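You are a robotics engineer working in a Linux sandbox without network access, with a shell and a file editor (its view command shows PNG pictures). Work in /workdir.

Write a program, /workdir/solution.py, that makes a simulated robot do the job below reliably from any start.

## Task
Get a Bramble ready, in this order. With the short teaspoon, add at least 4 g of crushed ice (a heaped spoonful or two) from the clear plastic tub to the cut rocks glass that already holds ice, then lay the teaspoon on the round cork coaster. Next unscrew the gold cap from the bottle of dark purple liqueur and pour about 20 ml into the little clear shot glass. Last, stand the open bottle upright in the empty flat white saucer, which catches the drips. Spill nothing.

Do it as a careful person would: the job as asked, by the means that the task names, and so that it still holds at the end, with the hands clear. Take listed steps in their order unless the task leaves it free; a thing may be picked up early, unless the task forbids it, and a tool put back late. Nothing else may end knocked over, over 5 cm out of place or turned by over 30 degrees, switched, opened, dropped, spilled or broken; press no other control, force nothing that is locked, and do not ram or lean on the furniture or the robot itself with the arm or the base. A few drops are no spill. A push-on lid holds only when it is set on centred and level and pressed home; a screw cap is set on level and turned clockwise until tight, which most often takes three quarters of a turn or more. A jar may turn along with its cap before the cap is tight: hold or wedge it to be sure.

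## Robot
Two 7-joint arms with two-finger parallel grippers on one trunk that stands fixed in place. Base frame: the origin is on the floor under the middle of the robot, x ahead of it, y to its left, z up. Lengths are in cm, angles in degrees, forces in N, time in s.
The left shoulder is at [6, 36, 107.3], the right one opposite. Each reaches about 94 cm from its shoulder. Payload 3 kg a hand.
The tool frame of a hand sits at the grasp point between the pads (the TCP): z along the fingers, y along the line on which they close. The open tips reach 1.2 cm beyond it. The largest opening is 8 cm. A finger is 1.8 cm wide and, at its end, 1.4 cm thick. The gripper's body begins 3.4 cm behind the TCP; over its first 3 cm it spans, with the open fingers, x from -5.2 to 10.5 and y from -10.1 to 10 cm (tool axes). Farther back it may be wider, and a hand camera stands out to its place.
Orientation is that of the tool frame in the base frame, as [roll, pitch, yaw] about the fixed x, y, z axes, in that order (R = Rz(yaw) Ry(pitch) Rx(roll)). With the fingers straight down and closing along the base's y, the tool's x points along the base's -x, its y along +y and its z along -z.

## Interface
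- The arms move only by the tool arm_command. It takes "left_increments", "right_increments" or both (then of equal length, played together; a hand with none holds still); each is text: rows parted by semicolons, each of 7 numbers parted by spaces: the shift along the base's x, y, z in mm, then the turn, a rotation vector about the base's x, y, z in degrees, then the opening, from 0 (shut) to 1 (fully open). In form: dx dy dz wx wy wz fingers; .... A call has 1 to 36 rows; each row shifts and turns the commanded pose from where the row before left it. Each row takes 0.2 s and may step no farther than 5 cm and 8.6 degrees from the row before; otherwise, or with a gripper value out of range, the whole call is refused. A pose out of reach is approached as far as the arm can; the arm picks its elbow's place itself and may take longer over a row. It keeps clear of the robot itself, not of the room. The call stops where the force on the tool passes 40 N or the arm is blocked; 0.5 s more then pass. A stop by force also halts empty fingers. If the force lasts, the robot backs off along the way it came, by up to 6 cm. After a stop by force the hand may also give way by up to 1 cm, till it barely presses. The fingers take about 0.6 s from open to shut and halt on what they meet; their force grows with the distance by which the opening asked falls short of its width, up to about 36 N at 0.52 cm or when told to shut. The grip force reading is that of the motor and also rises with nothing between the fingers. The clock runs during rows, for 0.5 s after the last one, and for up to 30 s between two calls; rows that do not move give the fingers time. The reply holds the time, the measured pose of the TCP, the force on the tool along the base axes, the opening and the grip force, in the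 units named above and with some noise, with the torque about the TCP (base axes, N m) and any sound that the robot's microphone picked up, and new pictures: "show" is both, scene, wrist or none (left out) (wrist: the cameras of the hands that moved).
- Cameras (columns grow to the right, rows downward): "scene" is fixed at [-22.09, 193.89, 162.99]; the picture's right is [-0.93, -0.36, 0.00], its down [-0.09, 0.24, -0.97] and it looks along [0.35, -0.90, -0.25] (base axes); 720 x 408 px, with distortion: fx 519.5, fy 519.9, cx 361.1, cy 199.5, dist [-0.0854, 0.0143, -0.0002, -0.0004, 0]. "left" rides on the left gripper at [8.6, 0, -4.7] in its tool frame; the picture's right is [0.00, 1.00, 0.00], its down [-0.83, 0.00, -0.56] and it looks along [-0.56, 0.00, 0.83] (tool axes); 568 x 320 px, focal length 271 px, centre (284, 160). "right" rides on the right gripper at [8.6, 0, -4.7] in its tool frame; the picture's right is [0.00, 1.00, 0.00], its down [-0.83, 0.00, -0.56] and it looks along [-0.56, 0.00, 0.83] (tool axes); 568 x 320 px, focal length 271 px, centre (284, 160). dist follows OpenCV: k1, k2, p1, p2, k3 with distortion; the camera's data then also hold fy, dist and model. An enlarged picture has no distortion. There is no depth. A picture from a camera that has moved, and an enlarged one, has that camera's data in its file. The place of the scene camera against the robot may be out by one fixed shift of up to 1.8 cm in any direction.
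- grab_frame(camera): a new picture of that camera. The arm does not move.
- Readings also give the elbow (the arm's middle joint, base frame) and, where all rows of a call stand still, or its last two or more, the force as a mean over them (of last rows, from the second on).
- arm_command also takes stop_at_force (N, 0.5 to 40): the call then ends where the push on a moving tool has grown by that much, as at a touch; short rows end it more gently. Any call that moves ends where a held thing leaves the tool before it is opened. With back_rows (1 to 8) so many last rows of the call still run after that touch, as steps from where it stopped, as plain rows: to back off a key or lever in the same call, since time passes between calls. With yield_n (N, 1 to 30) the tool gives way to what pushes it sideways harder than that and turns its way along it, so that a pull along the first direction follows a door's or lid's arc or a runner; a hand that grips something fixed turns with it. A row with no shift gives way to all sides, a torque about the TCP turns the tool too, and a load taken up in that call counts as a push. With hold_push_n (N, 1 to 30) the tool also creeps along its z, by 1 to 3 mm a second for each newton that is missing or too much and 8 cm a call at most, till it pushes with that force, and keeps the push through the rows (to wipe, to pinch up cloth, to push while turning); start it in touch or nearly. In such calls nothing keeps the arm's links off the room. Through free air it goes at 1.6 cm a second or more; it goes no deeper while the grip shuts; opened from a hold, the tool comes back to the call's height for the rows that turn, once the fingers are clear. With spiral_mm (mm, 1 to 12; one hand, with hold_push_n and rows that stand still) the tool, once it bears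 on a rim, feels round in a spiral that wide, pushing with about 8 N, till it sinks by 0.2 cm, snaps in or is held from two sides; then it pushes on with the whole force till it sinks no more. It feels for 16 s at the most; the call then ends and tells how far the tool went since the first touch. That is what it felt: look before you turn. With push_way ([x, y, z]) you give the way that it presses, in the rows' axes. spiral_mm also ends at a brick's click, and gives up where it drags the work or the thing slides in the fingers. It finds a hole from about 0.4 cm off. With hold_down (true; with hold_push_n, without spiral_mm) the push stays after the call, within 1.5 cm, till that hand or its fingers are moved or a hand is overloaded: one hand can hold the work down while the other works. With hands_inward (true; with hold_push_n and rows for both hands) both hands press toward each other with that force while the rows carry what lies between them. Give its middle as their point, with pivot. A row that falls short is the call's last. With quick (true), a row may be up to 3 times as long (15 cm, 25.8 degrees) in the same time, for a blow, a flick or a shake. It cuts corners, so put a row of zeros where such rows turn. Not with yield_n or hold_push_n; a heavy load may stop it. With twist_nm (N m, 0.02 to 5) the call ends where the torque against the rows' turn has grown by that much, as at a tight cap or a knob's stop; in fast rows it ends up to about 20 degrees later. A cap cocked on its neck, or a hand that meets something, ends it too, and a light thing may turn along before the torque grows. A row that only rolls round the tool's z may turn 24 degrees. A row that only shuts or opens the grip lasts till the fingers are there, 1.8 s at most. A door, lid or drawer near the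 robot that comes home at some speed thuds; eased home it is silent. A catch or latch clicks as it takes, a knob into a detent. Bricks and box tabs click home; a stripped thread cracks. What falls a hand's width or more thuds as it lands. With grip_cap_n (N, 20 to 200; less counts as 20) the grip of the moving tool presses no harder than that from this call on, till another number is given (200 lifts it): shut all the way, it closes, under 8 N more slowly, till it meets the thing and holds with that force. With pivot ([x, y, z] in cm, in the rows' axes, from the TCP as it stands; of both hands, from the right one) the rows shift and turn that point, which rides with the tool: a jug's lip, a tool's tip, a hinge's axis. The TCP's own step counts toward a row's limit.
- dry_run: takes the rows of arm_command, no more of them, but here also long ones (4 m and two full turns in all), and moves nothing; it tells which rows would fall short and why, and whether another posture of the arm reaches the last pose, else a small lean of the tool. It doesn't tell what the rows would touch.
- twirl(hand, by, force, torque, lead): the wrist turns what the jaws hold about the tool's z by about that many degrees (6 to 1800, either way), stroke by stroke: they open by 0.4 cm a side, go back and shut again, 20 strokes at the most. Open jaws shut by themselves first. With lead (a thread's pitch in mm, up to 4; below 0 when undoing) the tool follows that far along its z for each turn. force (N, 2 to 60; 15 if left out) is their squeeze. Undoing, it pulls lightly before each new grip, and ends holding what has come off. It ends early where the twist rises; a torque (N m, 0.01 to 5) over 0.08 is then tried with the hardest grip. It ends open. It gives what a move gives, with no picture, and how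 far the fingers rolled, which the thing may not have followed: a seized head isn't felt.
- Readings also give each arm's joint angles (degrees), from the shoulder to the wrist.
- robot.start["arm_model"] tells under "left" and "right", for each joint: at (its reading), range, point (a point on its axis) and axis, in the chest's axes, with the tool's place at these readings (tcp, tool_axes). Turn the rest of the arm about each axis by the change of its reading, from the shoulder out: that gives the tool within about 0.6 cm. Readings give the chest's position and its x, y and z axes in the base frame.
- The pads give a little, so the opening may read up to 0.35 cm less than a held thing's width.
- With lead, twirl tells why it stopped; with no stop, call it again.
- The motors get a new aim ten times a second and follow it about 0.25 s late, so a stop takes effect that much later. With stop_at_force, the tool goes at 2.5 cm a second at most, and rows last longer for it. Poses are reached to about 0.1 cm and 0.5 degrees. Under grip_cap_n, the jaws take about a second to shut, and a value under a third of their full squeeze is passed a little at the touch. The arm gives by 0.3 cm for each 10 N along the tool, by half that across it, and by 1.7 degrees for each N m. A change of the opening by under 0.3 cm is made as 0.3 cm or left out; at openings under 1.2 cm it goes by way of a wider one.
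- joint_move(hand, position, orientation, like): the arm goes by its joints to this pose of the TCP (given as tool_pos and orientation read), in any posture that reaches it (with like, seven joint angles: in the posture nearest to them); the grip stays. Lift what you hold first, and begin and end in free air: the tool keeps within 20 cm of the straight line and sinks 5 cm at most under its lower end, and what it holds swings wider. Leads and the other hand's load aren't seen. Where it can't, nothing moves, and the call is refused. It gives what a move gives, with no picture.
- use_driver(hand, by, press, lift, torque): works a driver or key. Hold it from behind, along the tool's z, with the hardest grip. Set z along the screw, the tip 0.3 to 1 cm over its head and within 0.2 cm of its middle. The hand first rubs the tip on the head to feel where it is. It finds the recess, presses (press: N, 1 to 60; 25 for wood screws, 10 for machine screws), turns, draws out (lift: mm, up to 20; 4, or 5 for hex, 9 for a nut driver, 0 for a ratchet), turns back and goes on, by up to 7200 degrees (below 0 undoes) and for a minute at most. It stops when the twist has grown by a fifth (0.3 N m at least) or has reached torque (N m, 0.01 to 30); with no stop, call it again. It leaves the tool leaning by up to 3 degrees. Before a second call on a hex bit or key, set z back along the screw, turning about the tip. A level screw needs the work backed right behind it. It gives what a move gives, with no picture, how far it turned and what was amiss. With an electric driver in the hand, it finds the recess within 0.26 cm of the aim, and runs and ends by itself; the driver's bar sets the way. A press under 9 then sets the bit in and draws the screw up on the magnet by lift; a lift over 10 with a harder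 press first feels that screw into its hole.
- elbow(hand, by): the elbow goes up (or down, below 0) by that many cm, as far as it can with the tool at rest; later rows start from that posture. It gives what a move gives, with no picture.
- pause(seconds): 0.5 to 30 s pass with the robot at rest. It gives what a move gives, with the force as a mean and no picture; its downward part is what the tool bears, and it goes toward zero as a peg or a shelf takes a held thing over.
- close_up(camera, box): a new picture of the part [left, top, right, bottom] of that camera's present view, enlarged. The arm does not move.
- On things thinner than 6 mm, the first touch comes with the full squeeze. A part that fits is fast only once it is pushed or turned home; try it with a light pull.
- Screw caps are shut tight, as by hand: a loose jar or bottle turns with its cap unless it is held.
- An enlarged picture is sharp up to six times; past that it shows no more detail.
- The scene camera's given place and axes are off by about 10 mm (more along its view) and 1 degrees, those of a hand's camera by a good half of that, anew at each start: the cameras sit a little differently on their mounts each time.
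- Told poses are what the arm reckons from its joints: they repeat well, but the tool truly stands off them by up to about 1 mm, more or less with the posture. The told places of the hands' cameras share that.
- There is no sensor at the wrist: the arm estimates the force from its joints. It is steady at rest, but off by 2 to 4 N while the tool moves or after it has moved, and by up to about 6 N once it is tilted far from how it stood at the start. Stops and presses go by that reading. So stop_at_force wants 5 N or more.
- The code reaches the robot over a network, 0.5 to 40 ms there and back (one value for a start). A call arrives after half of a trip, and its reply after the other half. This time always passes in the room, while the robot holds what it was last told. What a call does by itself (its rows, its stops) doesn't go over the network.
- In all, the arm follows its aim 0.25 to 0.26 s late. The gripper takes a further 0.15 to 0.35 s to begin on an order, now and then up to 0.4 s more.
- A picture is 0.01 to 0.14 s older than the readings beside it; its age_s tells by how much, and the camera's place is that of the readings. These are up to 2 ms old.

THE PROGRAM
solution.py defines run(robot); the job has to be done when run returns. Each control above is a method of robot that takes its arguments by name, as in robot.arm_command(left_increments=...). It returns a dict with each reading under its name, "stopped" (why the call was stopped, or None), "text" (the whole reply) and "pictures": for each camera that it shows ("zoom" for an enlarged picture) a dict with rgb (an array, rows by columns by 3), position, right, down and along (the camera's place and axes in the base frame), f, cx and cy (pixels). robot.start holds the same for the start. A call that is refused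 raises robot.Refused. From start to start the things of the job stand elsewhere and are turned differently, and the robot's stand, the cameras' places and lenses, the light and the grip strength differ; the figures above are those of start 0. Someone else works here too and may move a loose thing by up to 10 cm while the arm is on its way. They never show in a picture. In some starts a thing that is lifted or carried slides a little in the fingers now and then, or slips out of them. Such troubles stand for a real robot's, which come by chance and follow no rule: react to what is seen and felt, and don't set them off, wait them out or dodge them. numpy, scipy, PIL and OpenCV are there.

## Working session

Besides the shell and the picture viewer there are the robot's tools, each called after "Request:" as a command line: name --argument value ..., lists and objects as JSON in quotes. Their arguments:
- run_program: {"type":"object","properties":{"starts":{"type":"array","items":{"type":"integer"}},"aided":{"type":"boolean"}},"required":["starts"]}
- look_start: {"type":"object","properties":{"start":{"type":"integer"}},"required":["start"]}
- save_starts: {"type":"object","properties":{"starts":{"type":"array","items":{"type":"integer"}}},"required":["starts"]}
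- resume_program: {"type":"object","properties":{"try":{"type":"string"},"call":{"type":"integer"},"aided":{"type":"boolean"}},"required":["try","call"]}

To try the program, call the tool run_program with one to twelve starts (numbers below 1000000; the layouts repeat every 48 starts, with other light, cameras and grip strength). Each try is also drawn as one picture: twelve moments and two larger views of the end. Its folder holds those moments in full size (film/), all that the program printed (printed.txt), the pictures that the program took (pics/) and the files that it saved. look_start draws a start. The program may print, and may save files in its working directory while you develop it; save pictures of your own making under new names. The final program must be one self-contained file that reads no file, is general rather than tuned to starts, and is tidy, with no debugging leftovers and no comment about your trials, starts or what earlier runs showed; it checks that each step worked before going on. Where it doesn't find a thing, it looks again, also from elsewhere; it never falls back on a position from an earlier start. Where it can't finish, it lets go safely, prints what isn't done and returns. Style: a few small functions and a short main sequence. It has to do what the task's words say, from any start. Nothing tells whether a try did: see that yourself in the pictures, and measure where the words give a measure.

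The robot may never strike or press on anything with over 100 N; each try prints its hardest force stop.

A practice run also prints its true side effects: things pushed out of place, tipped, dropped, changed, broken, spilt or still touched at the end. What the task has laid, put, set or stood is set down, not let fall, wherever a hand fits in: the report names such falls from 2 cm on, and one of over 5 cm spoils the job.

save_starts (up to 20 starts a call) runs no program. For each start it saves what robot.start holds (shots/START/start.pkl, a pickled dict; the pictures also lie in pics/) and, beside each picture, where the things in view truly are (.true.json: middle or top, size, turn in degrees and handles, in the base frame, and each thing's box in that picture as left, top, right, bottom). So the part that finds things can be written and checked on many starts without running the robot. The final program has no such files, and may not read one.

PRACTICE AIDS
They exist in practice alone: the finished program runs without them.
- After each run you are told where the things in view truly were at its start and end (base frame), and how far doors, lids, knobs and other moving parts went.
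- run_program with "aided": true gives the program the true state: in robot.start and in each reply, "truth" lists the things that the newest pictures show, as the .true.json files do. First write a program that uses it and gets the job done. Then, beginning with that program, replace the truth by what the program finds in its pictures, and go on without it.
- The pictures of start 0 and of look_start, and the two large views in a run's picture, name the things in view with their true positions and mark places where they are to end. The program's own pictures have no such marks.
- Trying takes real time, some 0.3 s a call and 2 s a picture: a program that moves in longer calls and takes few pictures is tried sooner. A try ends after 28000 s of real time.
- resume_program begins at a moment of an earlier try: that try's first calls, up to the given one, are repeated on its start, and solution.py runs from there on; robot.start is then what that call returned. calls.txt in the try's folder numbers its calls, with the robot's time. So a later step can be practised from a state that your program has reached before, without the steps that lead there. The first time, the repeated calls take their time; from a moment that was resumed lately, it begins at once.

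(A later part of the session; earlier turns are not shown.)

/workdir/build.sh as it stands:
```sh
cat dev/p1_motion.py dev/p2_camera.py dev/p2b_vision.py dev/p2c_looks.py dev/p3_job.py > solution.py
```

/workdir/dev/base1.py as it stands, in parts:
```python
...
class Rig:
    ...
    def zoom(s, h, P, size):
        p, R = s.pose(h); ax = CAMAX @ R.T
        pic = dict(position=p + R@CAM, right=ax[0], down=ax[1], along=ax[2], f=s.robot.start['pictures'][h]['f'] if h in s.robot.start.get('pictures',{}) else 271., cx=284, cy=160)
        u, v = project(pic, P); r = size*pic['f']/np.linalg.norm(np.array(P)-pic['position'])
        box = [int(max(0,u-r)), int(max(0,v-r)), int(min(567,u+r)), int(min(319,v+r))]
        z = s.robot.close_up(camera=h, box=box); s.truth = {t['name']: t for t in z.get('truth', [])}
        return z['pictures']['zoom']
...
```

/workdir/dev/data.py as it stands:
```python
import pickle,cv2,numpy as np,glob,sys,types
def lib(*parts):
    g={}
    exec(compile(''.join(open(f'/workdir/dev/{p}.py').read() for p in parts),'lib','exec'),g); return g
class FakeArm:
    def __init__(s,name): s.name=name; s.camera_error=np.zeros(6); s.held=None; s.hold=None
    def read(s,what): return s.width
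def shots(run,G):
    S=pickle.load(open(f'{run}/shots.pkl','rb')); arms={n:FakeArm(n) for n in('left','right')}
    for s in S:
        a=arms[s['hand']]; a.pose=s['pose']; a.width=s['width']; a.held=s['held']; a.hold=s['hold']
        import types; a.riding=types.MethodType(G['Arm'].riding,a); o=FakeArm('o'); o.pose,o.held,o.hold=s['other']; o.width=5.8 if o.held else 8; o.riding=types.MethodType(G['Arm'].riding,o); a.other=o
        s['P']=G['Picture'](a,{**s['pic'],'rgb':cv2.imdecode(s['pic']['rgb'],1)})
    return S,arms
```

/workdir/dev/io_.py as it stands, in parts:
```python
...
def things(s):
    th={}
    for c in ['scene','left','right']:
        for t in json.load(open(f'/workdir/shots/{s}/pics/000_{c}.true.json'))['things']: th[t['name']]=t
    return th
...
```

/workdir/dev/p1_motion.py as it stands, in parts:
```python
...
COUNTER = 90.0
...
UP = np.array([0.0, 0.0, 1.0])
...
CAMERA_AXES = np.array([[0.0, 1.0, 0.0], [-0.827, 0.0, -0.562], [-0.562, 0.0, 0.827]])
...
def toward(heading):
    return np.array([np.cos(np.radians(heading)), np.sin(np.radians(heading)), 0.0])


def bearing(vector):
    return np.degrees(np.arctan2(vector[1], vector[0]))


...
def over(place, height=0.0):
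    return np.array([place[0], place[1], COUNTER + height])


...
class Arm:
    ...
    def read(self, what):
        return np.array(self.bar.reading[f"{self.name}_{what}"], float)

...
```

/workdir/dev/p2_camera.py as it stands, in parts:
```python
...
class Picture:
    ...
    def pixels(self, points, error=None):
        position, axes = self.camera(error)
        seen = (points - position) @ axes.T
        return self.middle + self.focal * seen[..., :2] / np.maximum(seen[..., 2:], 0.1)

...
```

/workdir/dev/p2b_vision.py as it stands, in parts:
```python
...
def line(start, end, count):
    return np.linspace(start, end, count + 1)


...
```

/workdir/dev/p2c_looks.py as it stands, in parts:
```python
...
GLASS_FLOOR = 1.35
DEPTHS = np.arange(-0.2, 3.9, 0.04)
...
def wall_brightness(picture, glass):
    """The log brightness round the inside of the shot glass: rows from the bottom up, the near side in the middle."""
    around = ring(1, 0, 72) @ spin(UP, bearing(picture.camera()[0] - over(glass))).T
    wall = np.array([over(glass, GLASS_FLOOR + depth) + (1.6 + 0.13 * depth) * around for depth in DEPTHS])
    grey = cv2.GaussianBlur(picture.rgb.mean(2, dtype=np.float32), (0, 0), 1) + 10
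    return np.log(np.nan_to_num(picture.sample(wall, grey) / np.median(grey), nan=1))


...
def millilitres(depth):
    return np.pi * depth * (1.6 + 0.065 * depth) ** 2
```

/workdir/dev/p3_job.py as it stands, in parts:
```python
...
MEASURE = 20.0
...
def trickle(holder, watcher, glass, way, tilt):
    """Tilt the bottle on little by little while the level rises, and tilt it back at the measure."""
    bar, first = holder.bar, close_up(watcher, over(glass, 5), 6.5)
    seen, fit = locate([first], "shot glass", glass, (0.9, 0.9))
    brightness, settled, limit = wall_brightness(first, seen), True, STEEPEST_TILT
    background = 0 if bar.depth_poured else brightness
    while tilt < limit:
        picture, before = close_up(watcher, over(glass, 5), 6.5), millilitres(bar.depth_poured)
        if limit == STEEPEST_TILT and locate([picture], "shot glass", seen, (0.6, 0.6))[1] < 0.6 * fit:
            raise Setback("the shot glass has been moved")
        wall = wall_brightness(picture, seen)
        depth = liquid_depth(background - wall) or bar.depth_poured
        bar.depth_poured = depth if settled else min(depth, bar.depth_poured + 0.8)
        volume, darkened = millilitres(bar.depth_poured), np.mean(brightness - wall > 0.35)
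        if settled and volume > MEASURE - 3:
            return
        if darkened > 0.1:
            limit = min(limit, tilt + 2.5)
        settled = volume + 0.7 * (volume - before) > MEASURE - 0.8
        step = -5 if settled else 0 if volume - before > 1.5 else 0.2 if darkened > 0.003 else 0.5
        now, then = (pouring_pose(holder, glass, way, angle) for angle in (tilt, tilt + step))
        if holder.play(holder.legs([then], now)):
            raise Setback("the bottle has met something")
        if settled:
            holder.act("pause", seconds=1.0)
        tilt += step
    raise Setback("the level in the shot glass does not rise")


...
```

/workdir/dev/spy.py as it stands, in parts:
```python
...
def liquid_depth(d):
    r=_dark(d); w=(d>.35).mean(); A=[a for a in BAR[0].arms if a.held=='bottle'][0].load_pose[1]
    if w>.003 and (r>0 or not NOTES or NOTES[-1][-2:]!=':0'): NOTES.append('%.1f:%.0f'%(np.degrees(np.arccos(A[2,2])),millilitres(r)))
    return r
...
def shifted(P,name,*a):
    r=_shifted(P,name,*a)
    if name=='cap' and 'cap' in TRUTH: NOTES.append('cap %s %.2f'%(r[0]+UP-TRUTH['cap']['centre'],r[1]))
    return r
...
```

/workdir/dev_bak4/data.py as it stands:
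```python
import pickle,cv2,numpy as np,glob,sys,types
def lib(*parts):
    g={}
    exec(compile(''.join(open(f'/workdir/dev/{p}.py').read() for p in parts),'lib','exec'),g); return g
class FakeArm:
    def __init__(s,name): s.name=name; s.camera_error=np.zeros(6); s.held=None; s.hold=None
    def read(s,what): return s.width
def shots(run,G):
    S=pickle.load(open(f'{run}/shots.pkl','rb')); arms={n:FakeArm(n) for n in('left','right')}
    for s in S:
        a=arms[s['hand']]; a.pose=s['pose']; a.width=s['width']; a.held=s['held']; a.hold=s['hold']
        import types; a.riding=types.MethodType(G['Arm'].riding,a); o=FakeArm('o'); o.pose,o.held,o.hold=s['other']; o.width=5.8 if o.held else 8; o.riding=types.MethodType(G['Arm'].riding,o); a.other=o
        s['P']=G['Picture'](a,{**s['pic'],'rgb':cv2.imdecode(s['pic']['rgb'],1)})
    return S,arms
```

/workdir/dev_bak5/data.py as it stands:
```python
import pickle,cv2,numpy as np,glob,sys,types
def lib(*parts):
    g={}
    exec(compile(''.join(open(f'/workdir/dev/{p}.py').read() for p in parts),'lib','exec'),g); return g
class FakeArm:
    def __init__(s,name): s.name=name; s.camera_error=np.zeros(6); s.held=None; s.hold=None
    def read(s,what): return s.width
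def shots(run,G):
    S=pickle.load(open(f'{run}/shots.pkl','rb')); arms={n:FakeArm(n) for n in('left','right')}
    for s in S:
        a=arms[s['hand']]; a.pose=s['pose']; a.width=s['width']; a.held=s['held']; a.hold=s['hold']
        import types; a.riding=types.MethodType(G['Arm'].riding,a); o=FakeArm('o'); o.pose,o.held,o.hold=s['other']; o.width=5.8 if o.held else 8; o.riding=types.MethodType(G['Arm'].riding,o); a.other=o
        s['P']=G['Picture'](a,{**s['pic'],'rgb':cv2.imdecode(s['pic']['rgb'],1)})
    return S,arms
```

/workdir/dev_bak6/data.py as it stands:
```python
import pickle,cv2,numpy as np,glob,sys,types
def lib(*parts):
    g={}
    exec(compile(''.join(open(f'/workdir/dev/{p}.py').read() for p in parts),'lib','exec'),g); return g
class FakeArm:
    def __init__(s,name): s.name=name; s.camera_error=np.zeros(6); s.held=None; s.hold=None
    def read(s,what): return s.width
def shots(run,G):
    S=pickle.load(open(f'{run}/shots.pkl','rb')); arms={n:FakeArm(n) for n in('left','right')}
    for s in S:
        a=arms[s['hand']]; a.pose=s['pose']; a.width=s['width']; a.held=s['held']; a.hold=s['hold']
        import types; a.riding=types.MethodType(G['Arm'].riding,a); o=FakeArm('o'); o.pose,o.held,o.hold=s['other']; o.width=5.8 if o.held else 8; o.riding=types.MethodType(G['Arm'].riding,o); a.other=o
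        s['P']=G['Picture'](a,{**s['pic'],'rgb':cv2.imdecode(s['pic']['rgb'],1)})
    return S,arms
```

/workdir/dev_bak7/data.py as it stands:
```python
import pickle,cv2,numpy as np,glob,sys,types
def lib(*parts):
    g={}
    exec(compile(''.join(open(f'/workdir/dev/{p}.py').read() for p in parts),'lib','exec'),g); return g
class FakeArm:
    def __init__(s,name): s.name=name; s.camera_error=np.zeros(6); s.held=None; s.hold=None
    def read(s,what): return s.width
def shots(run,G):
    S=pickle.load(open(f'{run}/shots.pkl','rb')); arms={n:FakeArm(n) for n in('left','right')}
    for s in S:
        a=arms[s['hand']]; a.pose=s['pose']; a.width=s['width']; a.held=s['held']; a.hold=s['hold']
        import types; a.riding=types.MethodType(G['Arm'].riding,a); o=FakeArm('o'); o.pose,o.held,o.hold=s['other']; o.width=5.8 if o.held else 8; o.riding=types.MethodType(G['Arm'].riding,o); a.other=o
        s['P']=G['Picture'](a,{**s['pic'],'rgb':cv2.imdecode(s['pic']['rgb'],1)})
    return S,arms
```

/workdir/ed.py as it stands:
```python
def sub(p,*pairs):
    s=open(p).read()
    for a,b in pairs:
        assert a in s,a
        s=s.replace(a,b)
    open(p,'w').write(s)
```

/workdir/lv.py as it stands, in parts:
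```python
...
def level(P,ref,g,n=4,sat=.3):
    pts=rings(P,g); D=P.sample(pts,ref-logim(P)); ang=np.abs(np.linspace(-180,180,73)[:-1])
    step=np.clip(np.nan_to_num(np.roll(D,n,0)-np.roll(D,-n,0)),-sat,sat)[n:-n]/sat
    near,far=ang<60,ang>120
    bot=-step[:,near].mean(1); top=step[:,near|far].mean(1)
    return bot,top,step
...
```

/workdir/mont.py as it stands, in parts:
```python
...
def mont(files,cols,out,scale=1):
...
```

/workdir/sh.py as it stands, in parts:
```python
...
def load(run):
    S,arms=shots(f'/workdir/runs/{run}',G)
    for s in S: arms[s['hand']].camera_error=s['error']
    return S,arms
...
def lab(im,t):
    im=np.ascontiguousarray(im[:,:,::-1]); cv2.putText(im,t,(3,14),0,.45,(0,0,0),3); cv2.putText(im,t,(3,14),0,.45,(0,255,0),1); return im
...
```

View /workdir/v/a.png

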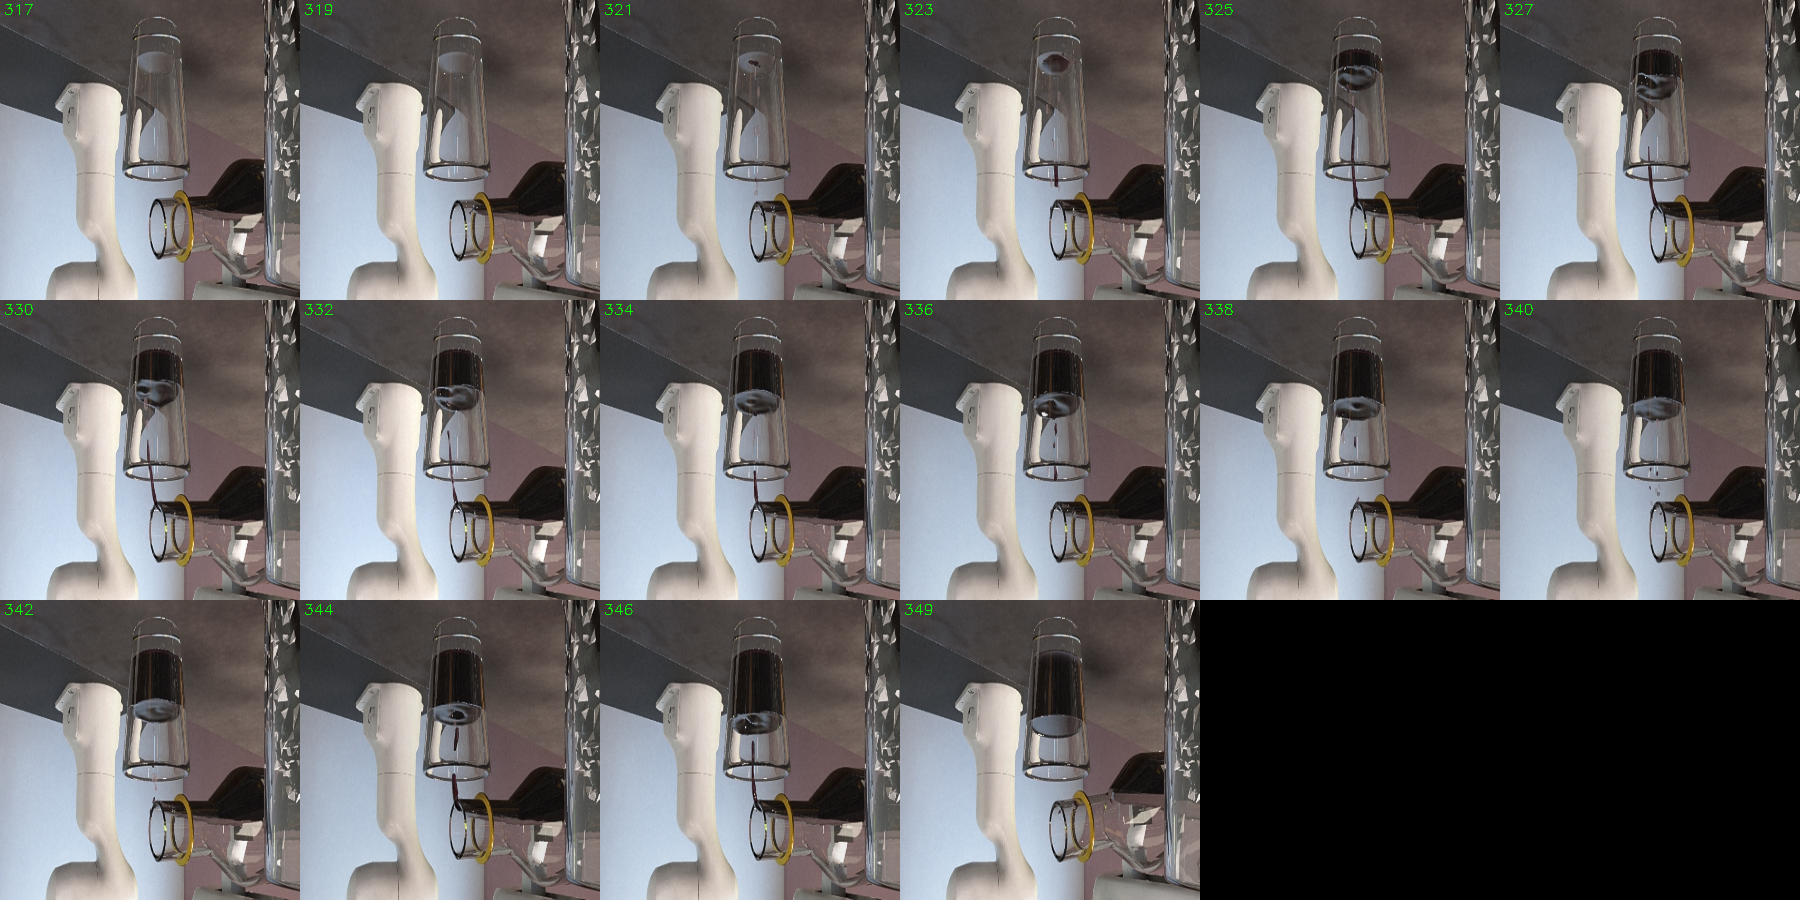

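```bash
cd /workdir && grep -h "^= pour" runs/03[5-9]*/printed.txt runs/04*/printed.txt | awk '{s="";for(i=NF-7;i<=NF;i++) if(i>5) s=s" "$i; print s}' | sed 's/ 8\([0-9]\)\./ \1./g' | head -70; grep -h "Done" runs/03[5-9]*/printed.txt runs/04*/printed.txt | awk '{print $7}' | sort -n | uniq -c; cat runs/046_start88/pics/346_zoom.json
```

```text
 7.7:13 7.7:14 7.7:16 7.7:18 7.7:18 8.2:18 8.1:20 3.4:21
 6.3:12 6.3:14 6.3:15 6.7:15 6.7:17 7.1:18 7.1:22 2.0:24
 7.2:9 7.2:10 7.2:11 7.7:13 7.7:16 7.7:18 7.7:20 2.6:20
 6.1:14 6.1:15 6.1:17 6.1:18 6.1:19 6.6:19 6.6:21 1.8:23
 7.1:9 7.1:11 7.1:11 7.6:14 7.6:16 7.6:18 7.6:20 2.6:21
 6.1:15 6.1:15 6.1:18 6.1:18 6.3:18 6.7:19 6.7:21 2.0:22
 6.6:7 6.5:11 6.6:14 6.6:15 6.6:17 7.1:18 7.1:22 2.3:23
 6.7:0 7.1:4 7.1:8 7.1:12 7.1:14 7.1:16 7.1:19 2.1:19
 6.7:10 6.7:11 6.7:13 6.7:15 6.7:15 7.4:16 7.4:19 2.5:20
 5.3:5 5.3:7 5.3:8 5.9:10 5.9:13 5.9:16 5.9:18 0.6:18
 6.2:8 6.2:9 6.2:12 6.2:14 6.2:13 6.7:16 6.7:19 1.6:20
 6.7:7 6.7:8 7.1:9 7.1:13 7.1:15 7.1:16 7.1:19 2.4:19
 6.6:11 6.6:13 6.6:14 6.6:14 7.0:15 7.0:17 7.0:18 2.2:20
 6.8:3 6.8:5 6.8:8 6.8:11 6.8:12 7.3:14 7.3:18 2.2:19
 6.1:4 6.1:6 6.1:8 6.5:11 6.5:13 6.5:16 6.5:18 1.6:19
 5.5:6 5.5:7 6.1:10 6.0:13 6.0:15 6.0:17 6.0:18 0.8:18
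 7.0:4 7.0:6 7.3:7 7.6:10 7.6:13 7.6:15 7.6:18 2.7:18
 6.2:7 6.2:10 6.2:12 6.2:14 6.2:15 6.6:17 6.6:20 1.5:20
 8.0:9 8.0:11 8.0:13 8.0:13 8.5:15 8.5:17 8.5:18 4.0:19
 6.6:7 6.6:9 6.6:12 6.6:13 6.6:15 7.0:16 7.0:18 2.0:20
 5.8:8 5.8:10 5.8:12 5.8:13 6.2:16 6.2:18 6.2:21 1.4:20
 7.5:4 7.5:7 7.5:11 7.5:13 7.5:15 7.5:16 7.5:18 2.8:19
 5.8:6 5.8:8 5.8:9 6.1:11 6.1:12 6.1:15 6.1:17 1.5:18
 7.9:8 7.9:11 7.9:13 7.9:15 7.9:16 8.3:17 8.3:20 3.5:20
 7.3:4 7.3:5 7.3:9 7.3:12 7.3:15 7.3:16 7.3:18 2.3:19
 6.6:6 6.6:9 6.6:11 6.6:14 6.6:15 6.6:17 6.6:18 1.8:18
 5.5:7 5.5:9 5.5:11 5.5:13 5.8:14 5.8:17 5.8:19 0.9:20
 6.6:10 6.6:12 6.6:13 6.9:14 7.4:15 7.4:17 7.4:19 2.3:22
 4.3:8 4.3:8 4.3:10 4.3:11 4.7:11 5.2:13 5.2:17 0.2:19
 6.0:7 6.0:8 6.6:9 6.6:12 6.6:15 6.6:17 6.6:19 1.6:20
 7.3:3 7.9:4 7.9:9 7.9:13 7.9:15 7.9:18 7.9:20 3.1:21
 6.4:9 6.4:11 6.4:13 6.4:14 6.8:16 6.8:17 6.8:19 2.0:21
 6.9:6 6.9:8 7.4:9 7.4:12 7.4:15 7.4:17 7.4:18 2.2:19
 6.5:9 6.5:11 6.5:14 6.5:15 6.5:17 7.1:17 7.1:19 2.2:21
 5.2:0 5.6:4 5.6:9 5.6:12 5.6:15 5.6:17 5.6:19 0.7:20
 4.8:11 4.8:13 4.8:14 4.8:15 4.8:16 5.2:17 5.2:18 0.2:19
 6.3:5 6.3:9 6.3:11 6.3:14 6.3:15 6.3:18 6.3:19 1.5:19
 6.5:9 6.5:11 6.5:13 6.5:15 6.5:17 7.0:18 7.0:21 2.0:21
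 6.6:13 6.6:13 6.6:15 6.6:15 7.0:15 7.0:16 7.6:19 2.4:22
 5.3:4 5.3:4 5.7:7 5.7:10 5.7:13 5.7:16 5.7:18 0.6:19
 4.4:9 4.4:11 4.4:13 4.4:16 4.4:18 4.4:18 4.4:19 79.7:19
 7.1:4 7.1:8 7.1:12 7.1:15 7.1:17 7.1:19 2.1:21
 7.9:8 7.9:10 7.9:12 7.9:14 7.9:15 8.5:16 8.5:19 3.8:20
 5.0:12 5.0:14 5.0:14 5.4:15 5.4:15 5.8:16 5.8:20 1.1:21
 8.3:14 8.3:16 8.3:17 8.3:18 8.3:18 8.7:19 8.7:19 3.9:20
 7.2:4 7.2:7 7.2:11 7.2:13 7.2:16 7.2:17 7.2:19 2.6:20
 6.4:0 6.7:4 6.8:10 6.8:12 6.8:15 6.8:18 6.8:20 1.6:20
 8.0:9 8.1:11 8.1:14 8.0:15 8.6:15 8.6:18 8.6:20 3.7:21
 7.5:8 7.5:10 7.5:12 7.5:13 7.9:15 7.9:16 7.9:18 3.3:20
 5.8:7 5.8:10 5.8:11 5.8:13 5.8:13 6.4:14 6.3:17 1.5:18
 6.6:11 6.6:13 6.6:15 6.6:16 6.6:17 6.8:18 7.3:19 2.1:21
 6.9:6 6.9:10 6.9:13 6.9:15 6.9:17 6.9:17 6.9:20 1.9:21
 8.1:8 8.7:9 8.7:11 8.7:13 8.7:16 8.7:18 8.7:19 3.9:20
     11 18
     18 19
     21 20
     19 21
      3 22
      2 23
      1 24
      1 25
{"position": [76.87, 10.6, 99.13], "right": [0.7064, -0.7078, 0.0053], "down": [-0.0961, -0.0885, 0.9914], "along": [-0.7013, -0.7008, -0.1305], "f": 532.4, "cx": 291.9, "cy": 192.4, "age_s": 0.03}
```

```bash
cd /workdir && cat > level.py <<'E'
"""python3 level.py run-prefix : measures the level again from the saved close-ups, with the glass fitted in 3D"""
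import json,glob,copy,sys,re
from sh import *
S,arms=load('044_start75'); P0=S[-1]['P']
for a in arms.values(): a.camera_error=np.zeros(6)
def pic(f):
    d=json.load(open(f[:-4]+'.json'))
    P=copy.copy(P0); P.rgb=cv2.imread(f)[:,:,::-1].copy(); P.focal=d['f']; P.middle=np.array([d['cx'],d['cy']])
    P.told=np.array(d['position']),np.array([d['right'],d['down'],d['along']]); P.tool=P.told[1].T@CAMERA_AXES; P.in_front=np.zeros((0,4)); return P
ims=[]
for r in sorted(glob.glob(f'/workdir/runs/{sys.argv[1]}_start*'),key=lambda x:int(x.split('start')[1])):
    k=int(r.split('start')[1]); F=sorted(glob.glob(r+'/pics/*zoom.png'),key=lambda f:int(f.split('/')[-1].split('_')[0])); P=[pic(f) for f in F]
    P=[p for p in P if np.linalg.norm(p.told[0]-P[-1].told[0])<.3 and p.rgb.shape==P[-1].rgb.shape and abs(p.middle-P[-1].middle).max()<6]
    p=P[1]; ray=np.array([(p.rgb.shape[1]/2-p.middle[0])/p.focal,(p.rgb.shape[0]/2-p.middle[1])/p.focal,1])@p.told[1]
    from io_ import things
    try: g=things(k%48)['shot glass']['centre']
    except Exception: g=json.load(open('/workdir/v/glass.json'))[str(k%48)]
    pos,sc=shifted([p],'shot glass',over(g),np.eye(3),(1,1,.8),.2)
    dz=pos[2]-COUNTER
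    V=[]
    for q in P: q.told=(q.told[0]-dz*UP,q.told[1])
    bg=wall_brightness(P[1],pos)
    V=[millilitres(liquid_depth(bg-wall_brightness(q,pos))) for q in P[-9:]]
    print(k,'dz %.2f fit %.2f'%(dz,sc),np.round(V,1),re.findall(r'(\d+) ml',open(r+'/printed.txt').read()))
    q=P[-1]; im=q.rgb.copy(); side=np.cross(UP,toward(bearing(q.told[0]-pos)))
    for ml,c in((15,(255,0,0)),(20,(0,255,0)),(25,(255,0,0))):
        d=DEPTHS[np.argmin(abs(millilitres(DEPTHS)-ml))]
        for s in(-1,1):
            a,b=q.pixels(np.array([over(pos,GLASS_FLOOR+d)+s*w*side for w in(1.6+.13*d,3.2)])).astype(int); cv2.line(im,tuple(a.tolist()),tuple(b.tolist()),c,1)
    c=q.pixels(over(pos,3.2)); h=q.focal*4.2/np.linalg.norm(q.told[0]-pos)*1.15
    M=np.float32([[-150/h,0,150+150*c[0]/h],[0,-150/h,150+150*c[1]/h]])
    ims.append(lab(cv2.warpAffine(im,M,(300,300),flags=cv2.INTER_CUBIC),str(k)))
mont(ims,6,'/workdir/v/a.png')
E
echo '{"44":[61.8,-9.7],"45":[56.5,-7.5],"46":[60.5,-10.7],"47":[65.9,-7.2]}' > v/glass.json; python3 level.py 046
```

```text
44 dz 0.80 fit 0.86 [ 0.   4.4  7.6  9.8 13.  13.8 15.8 18.4 18.8] ['18']
45 dz -0.27 fit 0.71 [ 2.   4.4  6.9  9.1 13.4 13.  14.6 17.5 17.9] ['18']
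46 dz 0.27 fit 0.73 [ 8.3 10.6 12.6 14.6 16.3 17.1 17.9 18.8 20.1] ['20']
47 dz -0.07 fit 0.71 [ 5.8  8.  11.4 13.4 15.  16.3 17.5 18.4 17.5] ['18']
85 dz 0.27 fit 0.76 [ 5.4  8.7 10.2 13.4 15.8 15.8 17.9 21.  21.4] ['21']
86 dz 0.02 fit 0.84 [ 0.  11.8  6.1  8.7 11.8 13.4 15.8 17.9 17.9] ['18']
87 dz 0.40 fit 0.74 [ 5.8  8.7  8.7  9.5 12.2 14.6 16.7 19.2 20.1] ['20']
88 dz 0.20 fit 0.83 [11.4 13.8 15.  16.3 16.7 17.5 18.8 23.2 25.1] ['25']
89 dz 0.27 fit 0.73 [ 7.2  9.8 11.  12.6 14.2 15.4 15.4 17.9 18.8] ['19']
90 dz 0.31 fit 0.76 [ 5.1  8.3  9.8 11.  12.6 13.  14.6 17.9 18.8] ['19']
91 dz -0.09 fit 0.84 [ 3.   5.1  8.7 11.  13.4 14.2 15.4 19.2 20.6] ['19']
96 dz -0.53 fit 0.76 [ 3.7  5.1  5.8  9.8 11.4 11.4 13.4 17.1 18.4] ['19']
```

View /workdir/v/a.png

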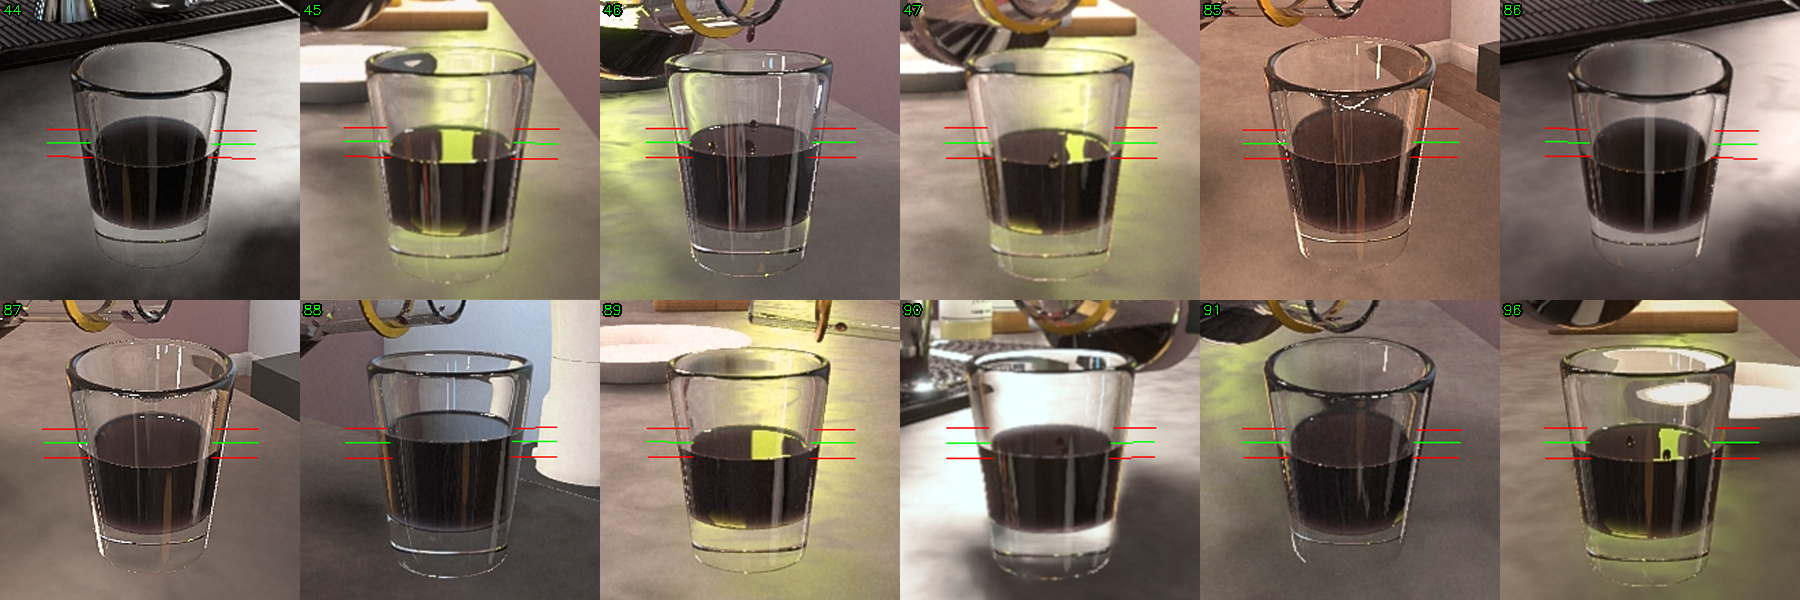

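```bash
cd /workdir && python3 - <<'E'
from ed import sub
sub('dev/p3_job.py',
('''        settled = volume + 0.7 * (volume - before) > MEASURE - 0.8
        step = -5 if settled else 0 if volume - before > 1.5 else 0.2 if darkened > 0.003 else 0.5
''','''        gain, lacking = volume - before, MEASURE - volume
        settled, flowing = lacking < max(2, 0.6 * gain), gain > min(1.5, lacking / 4)
        step = -5 if settled else 0 if flowing else 0.2 if darkened > 0.003 else 0.5
'''))
E
bash build.sh && cp solution.py final_v3.py && awk 'length>120' solution.py | wc -l; sed -n '/^def trickle/,/^def pour(/p' solution.py
```

```text
0
def trickle(holder, watcher, glass, way, tilt):
    """Tilt the bottle on little by little while the level rises, and tilt it back at the measure."""
    bar, first = holder.bar, close_up(watcher, over(glass, 5), 6.5)
    seen, fit = locate([first], "shot glass", glass, (0.9, 0.9))
    brightness, settled, limit = wall_brightness(first, seen), True, STEEPEST_TILT
    background = 0 if bar.depth_poured else brightness
    while tilt < limit:
        picture, before = close_up(watcher, over(glass, 5), 6.5), millilitres(bar.depth_poured)
        if limit == STEEPEST_TILT and locate([picture], "shot glass", seen, (0.6, 0.6))[1] < 0.6 * fit:
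            raise Setback("the shot glass has been moved")
        wall = wall_brightness(picture, seen)
        depth = liquid_depth(background - wall) or bar.depth_poured
        bar.depth_poured = depth if settled else min(depth, bar.depth_poured + 0.8)
        volume, darkened = millilitres(bar.depth_poured), np.mean(brightness - wall > 0.35)
        if settled and volume > MEASURE - 3:
            return
        if darkened > 0.1:
            limit = min(limit, tilt + 2.5)
        gain, lacking = volume - before, MEASURE - volume
        settled, flowing = lacking < max(2, 0.6 * gain), gain > min(1.5, lacking / 4)
        step = -5 if settled else 0 if flowing else 0.2 if darkened > 0.003 else 0.5
        now, then = (pouring_pose(holder, glass, way, angle) for angle in (tilt, tilt + step))
        if holder.play(holder.legs([then], now)):
            raise Setback("the bottle has met something")
        if settled:
            holder.act("pause", seconds=1.0)
        tilt += step
    raise Setback("the level in the shot glass does not rise")


def pour(bar):
```

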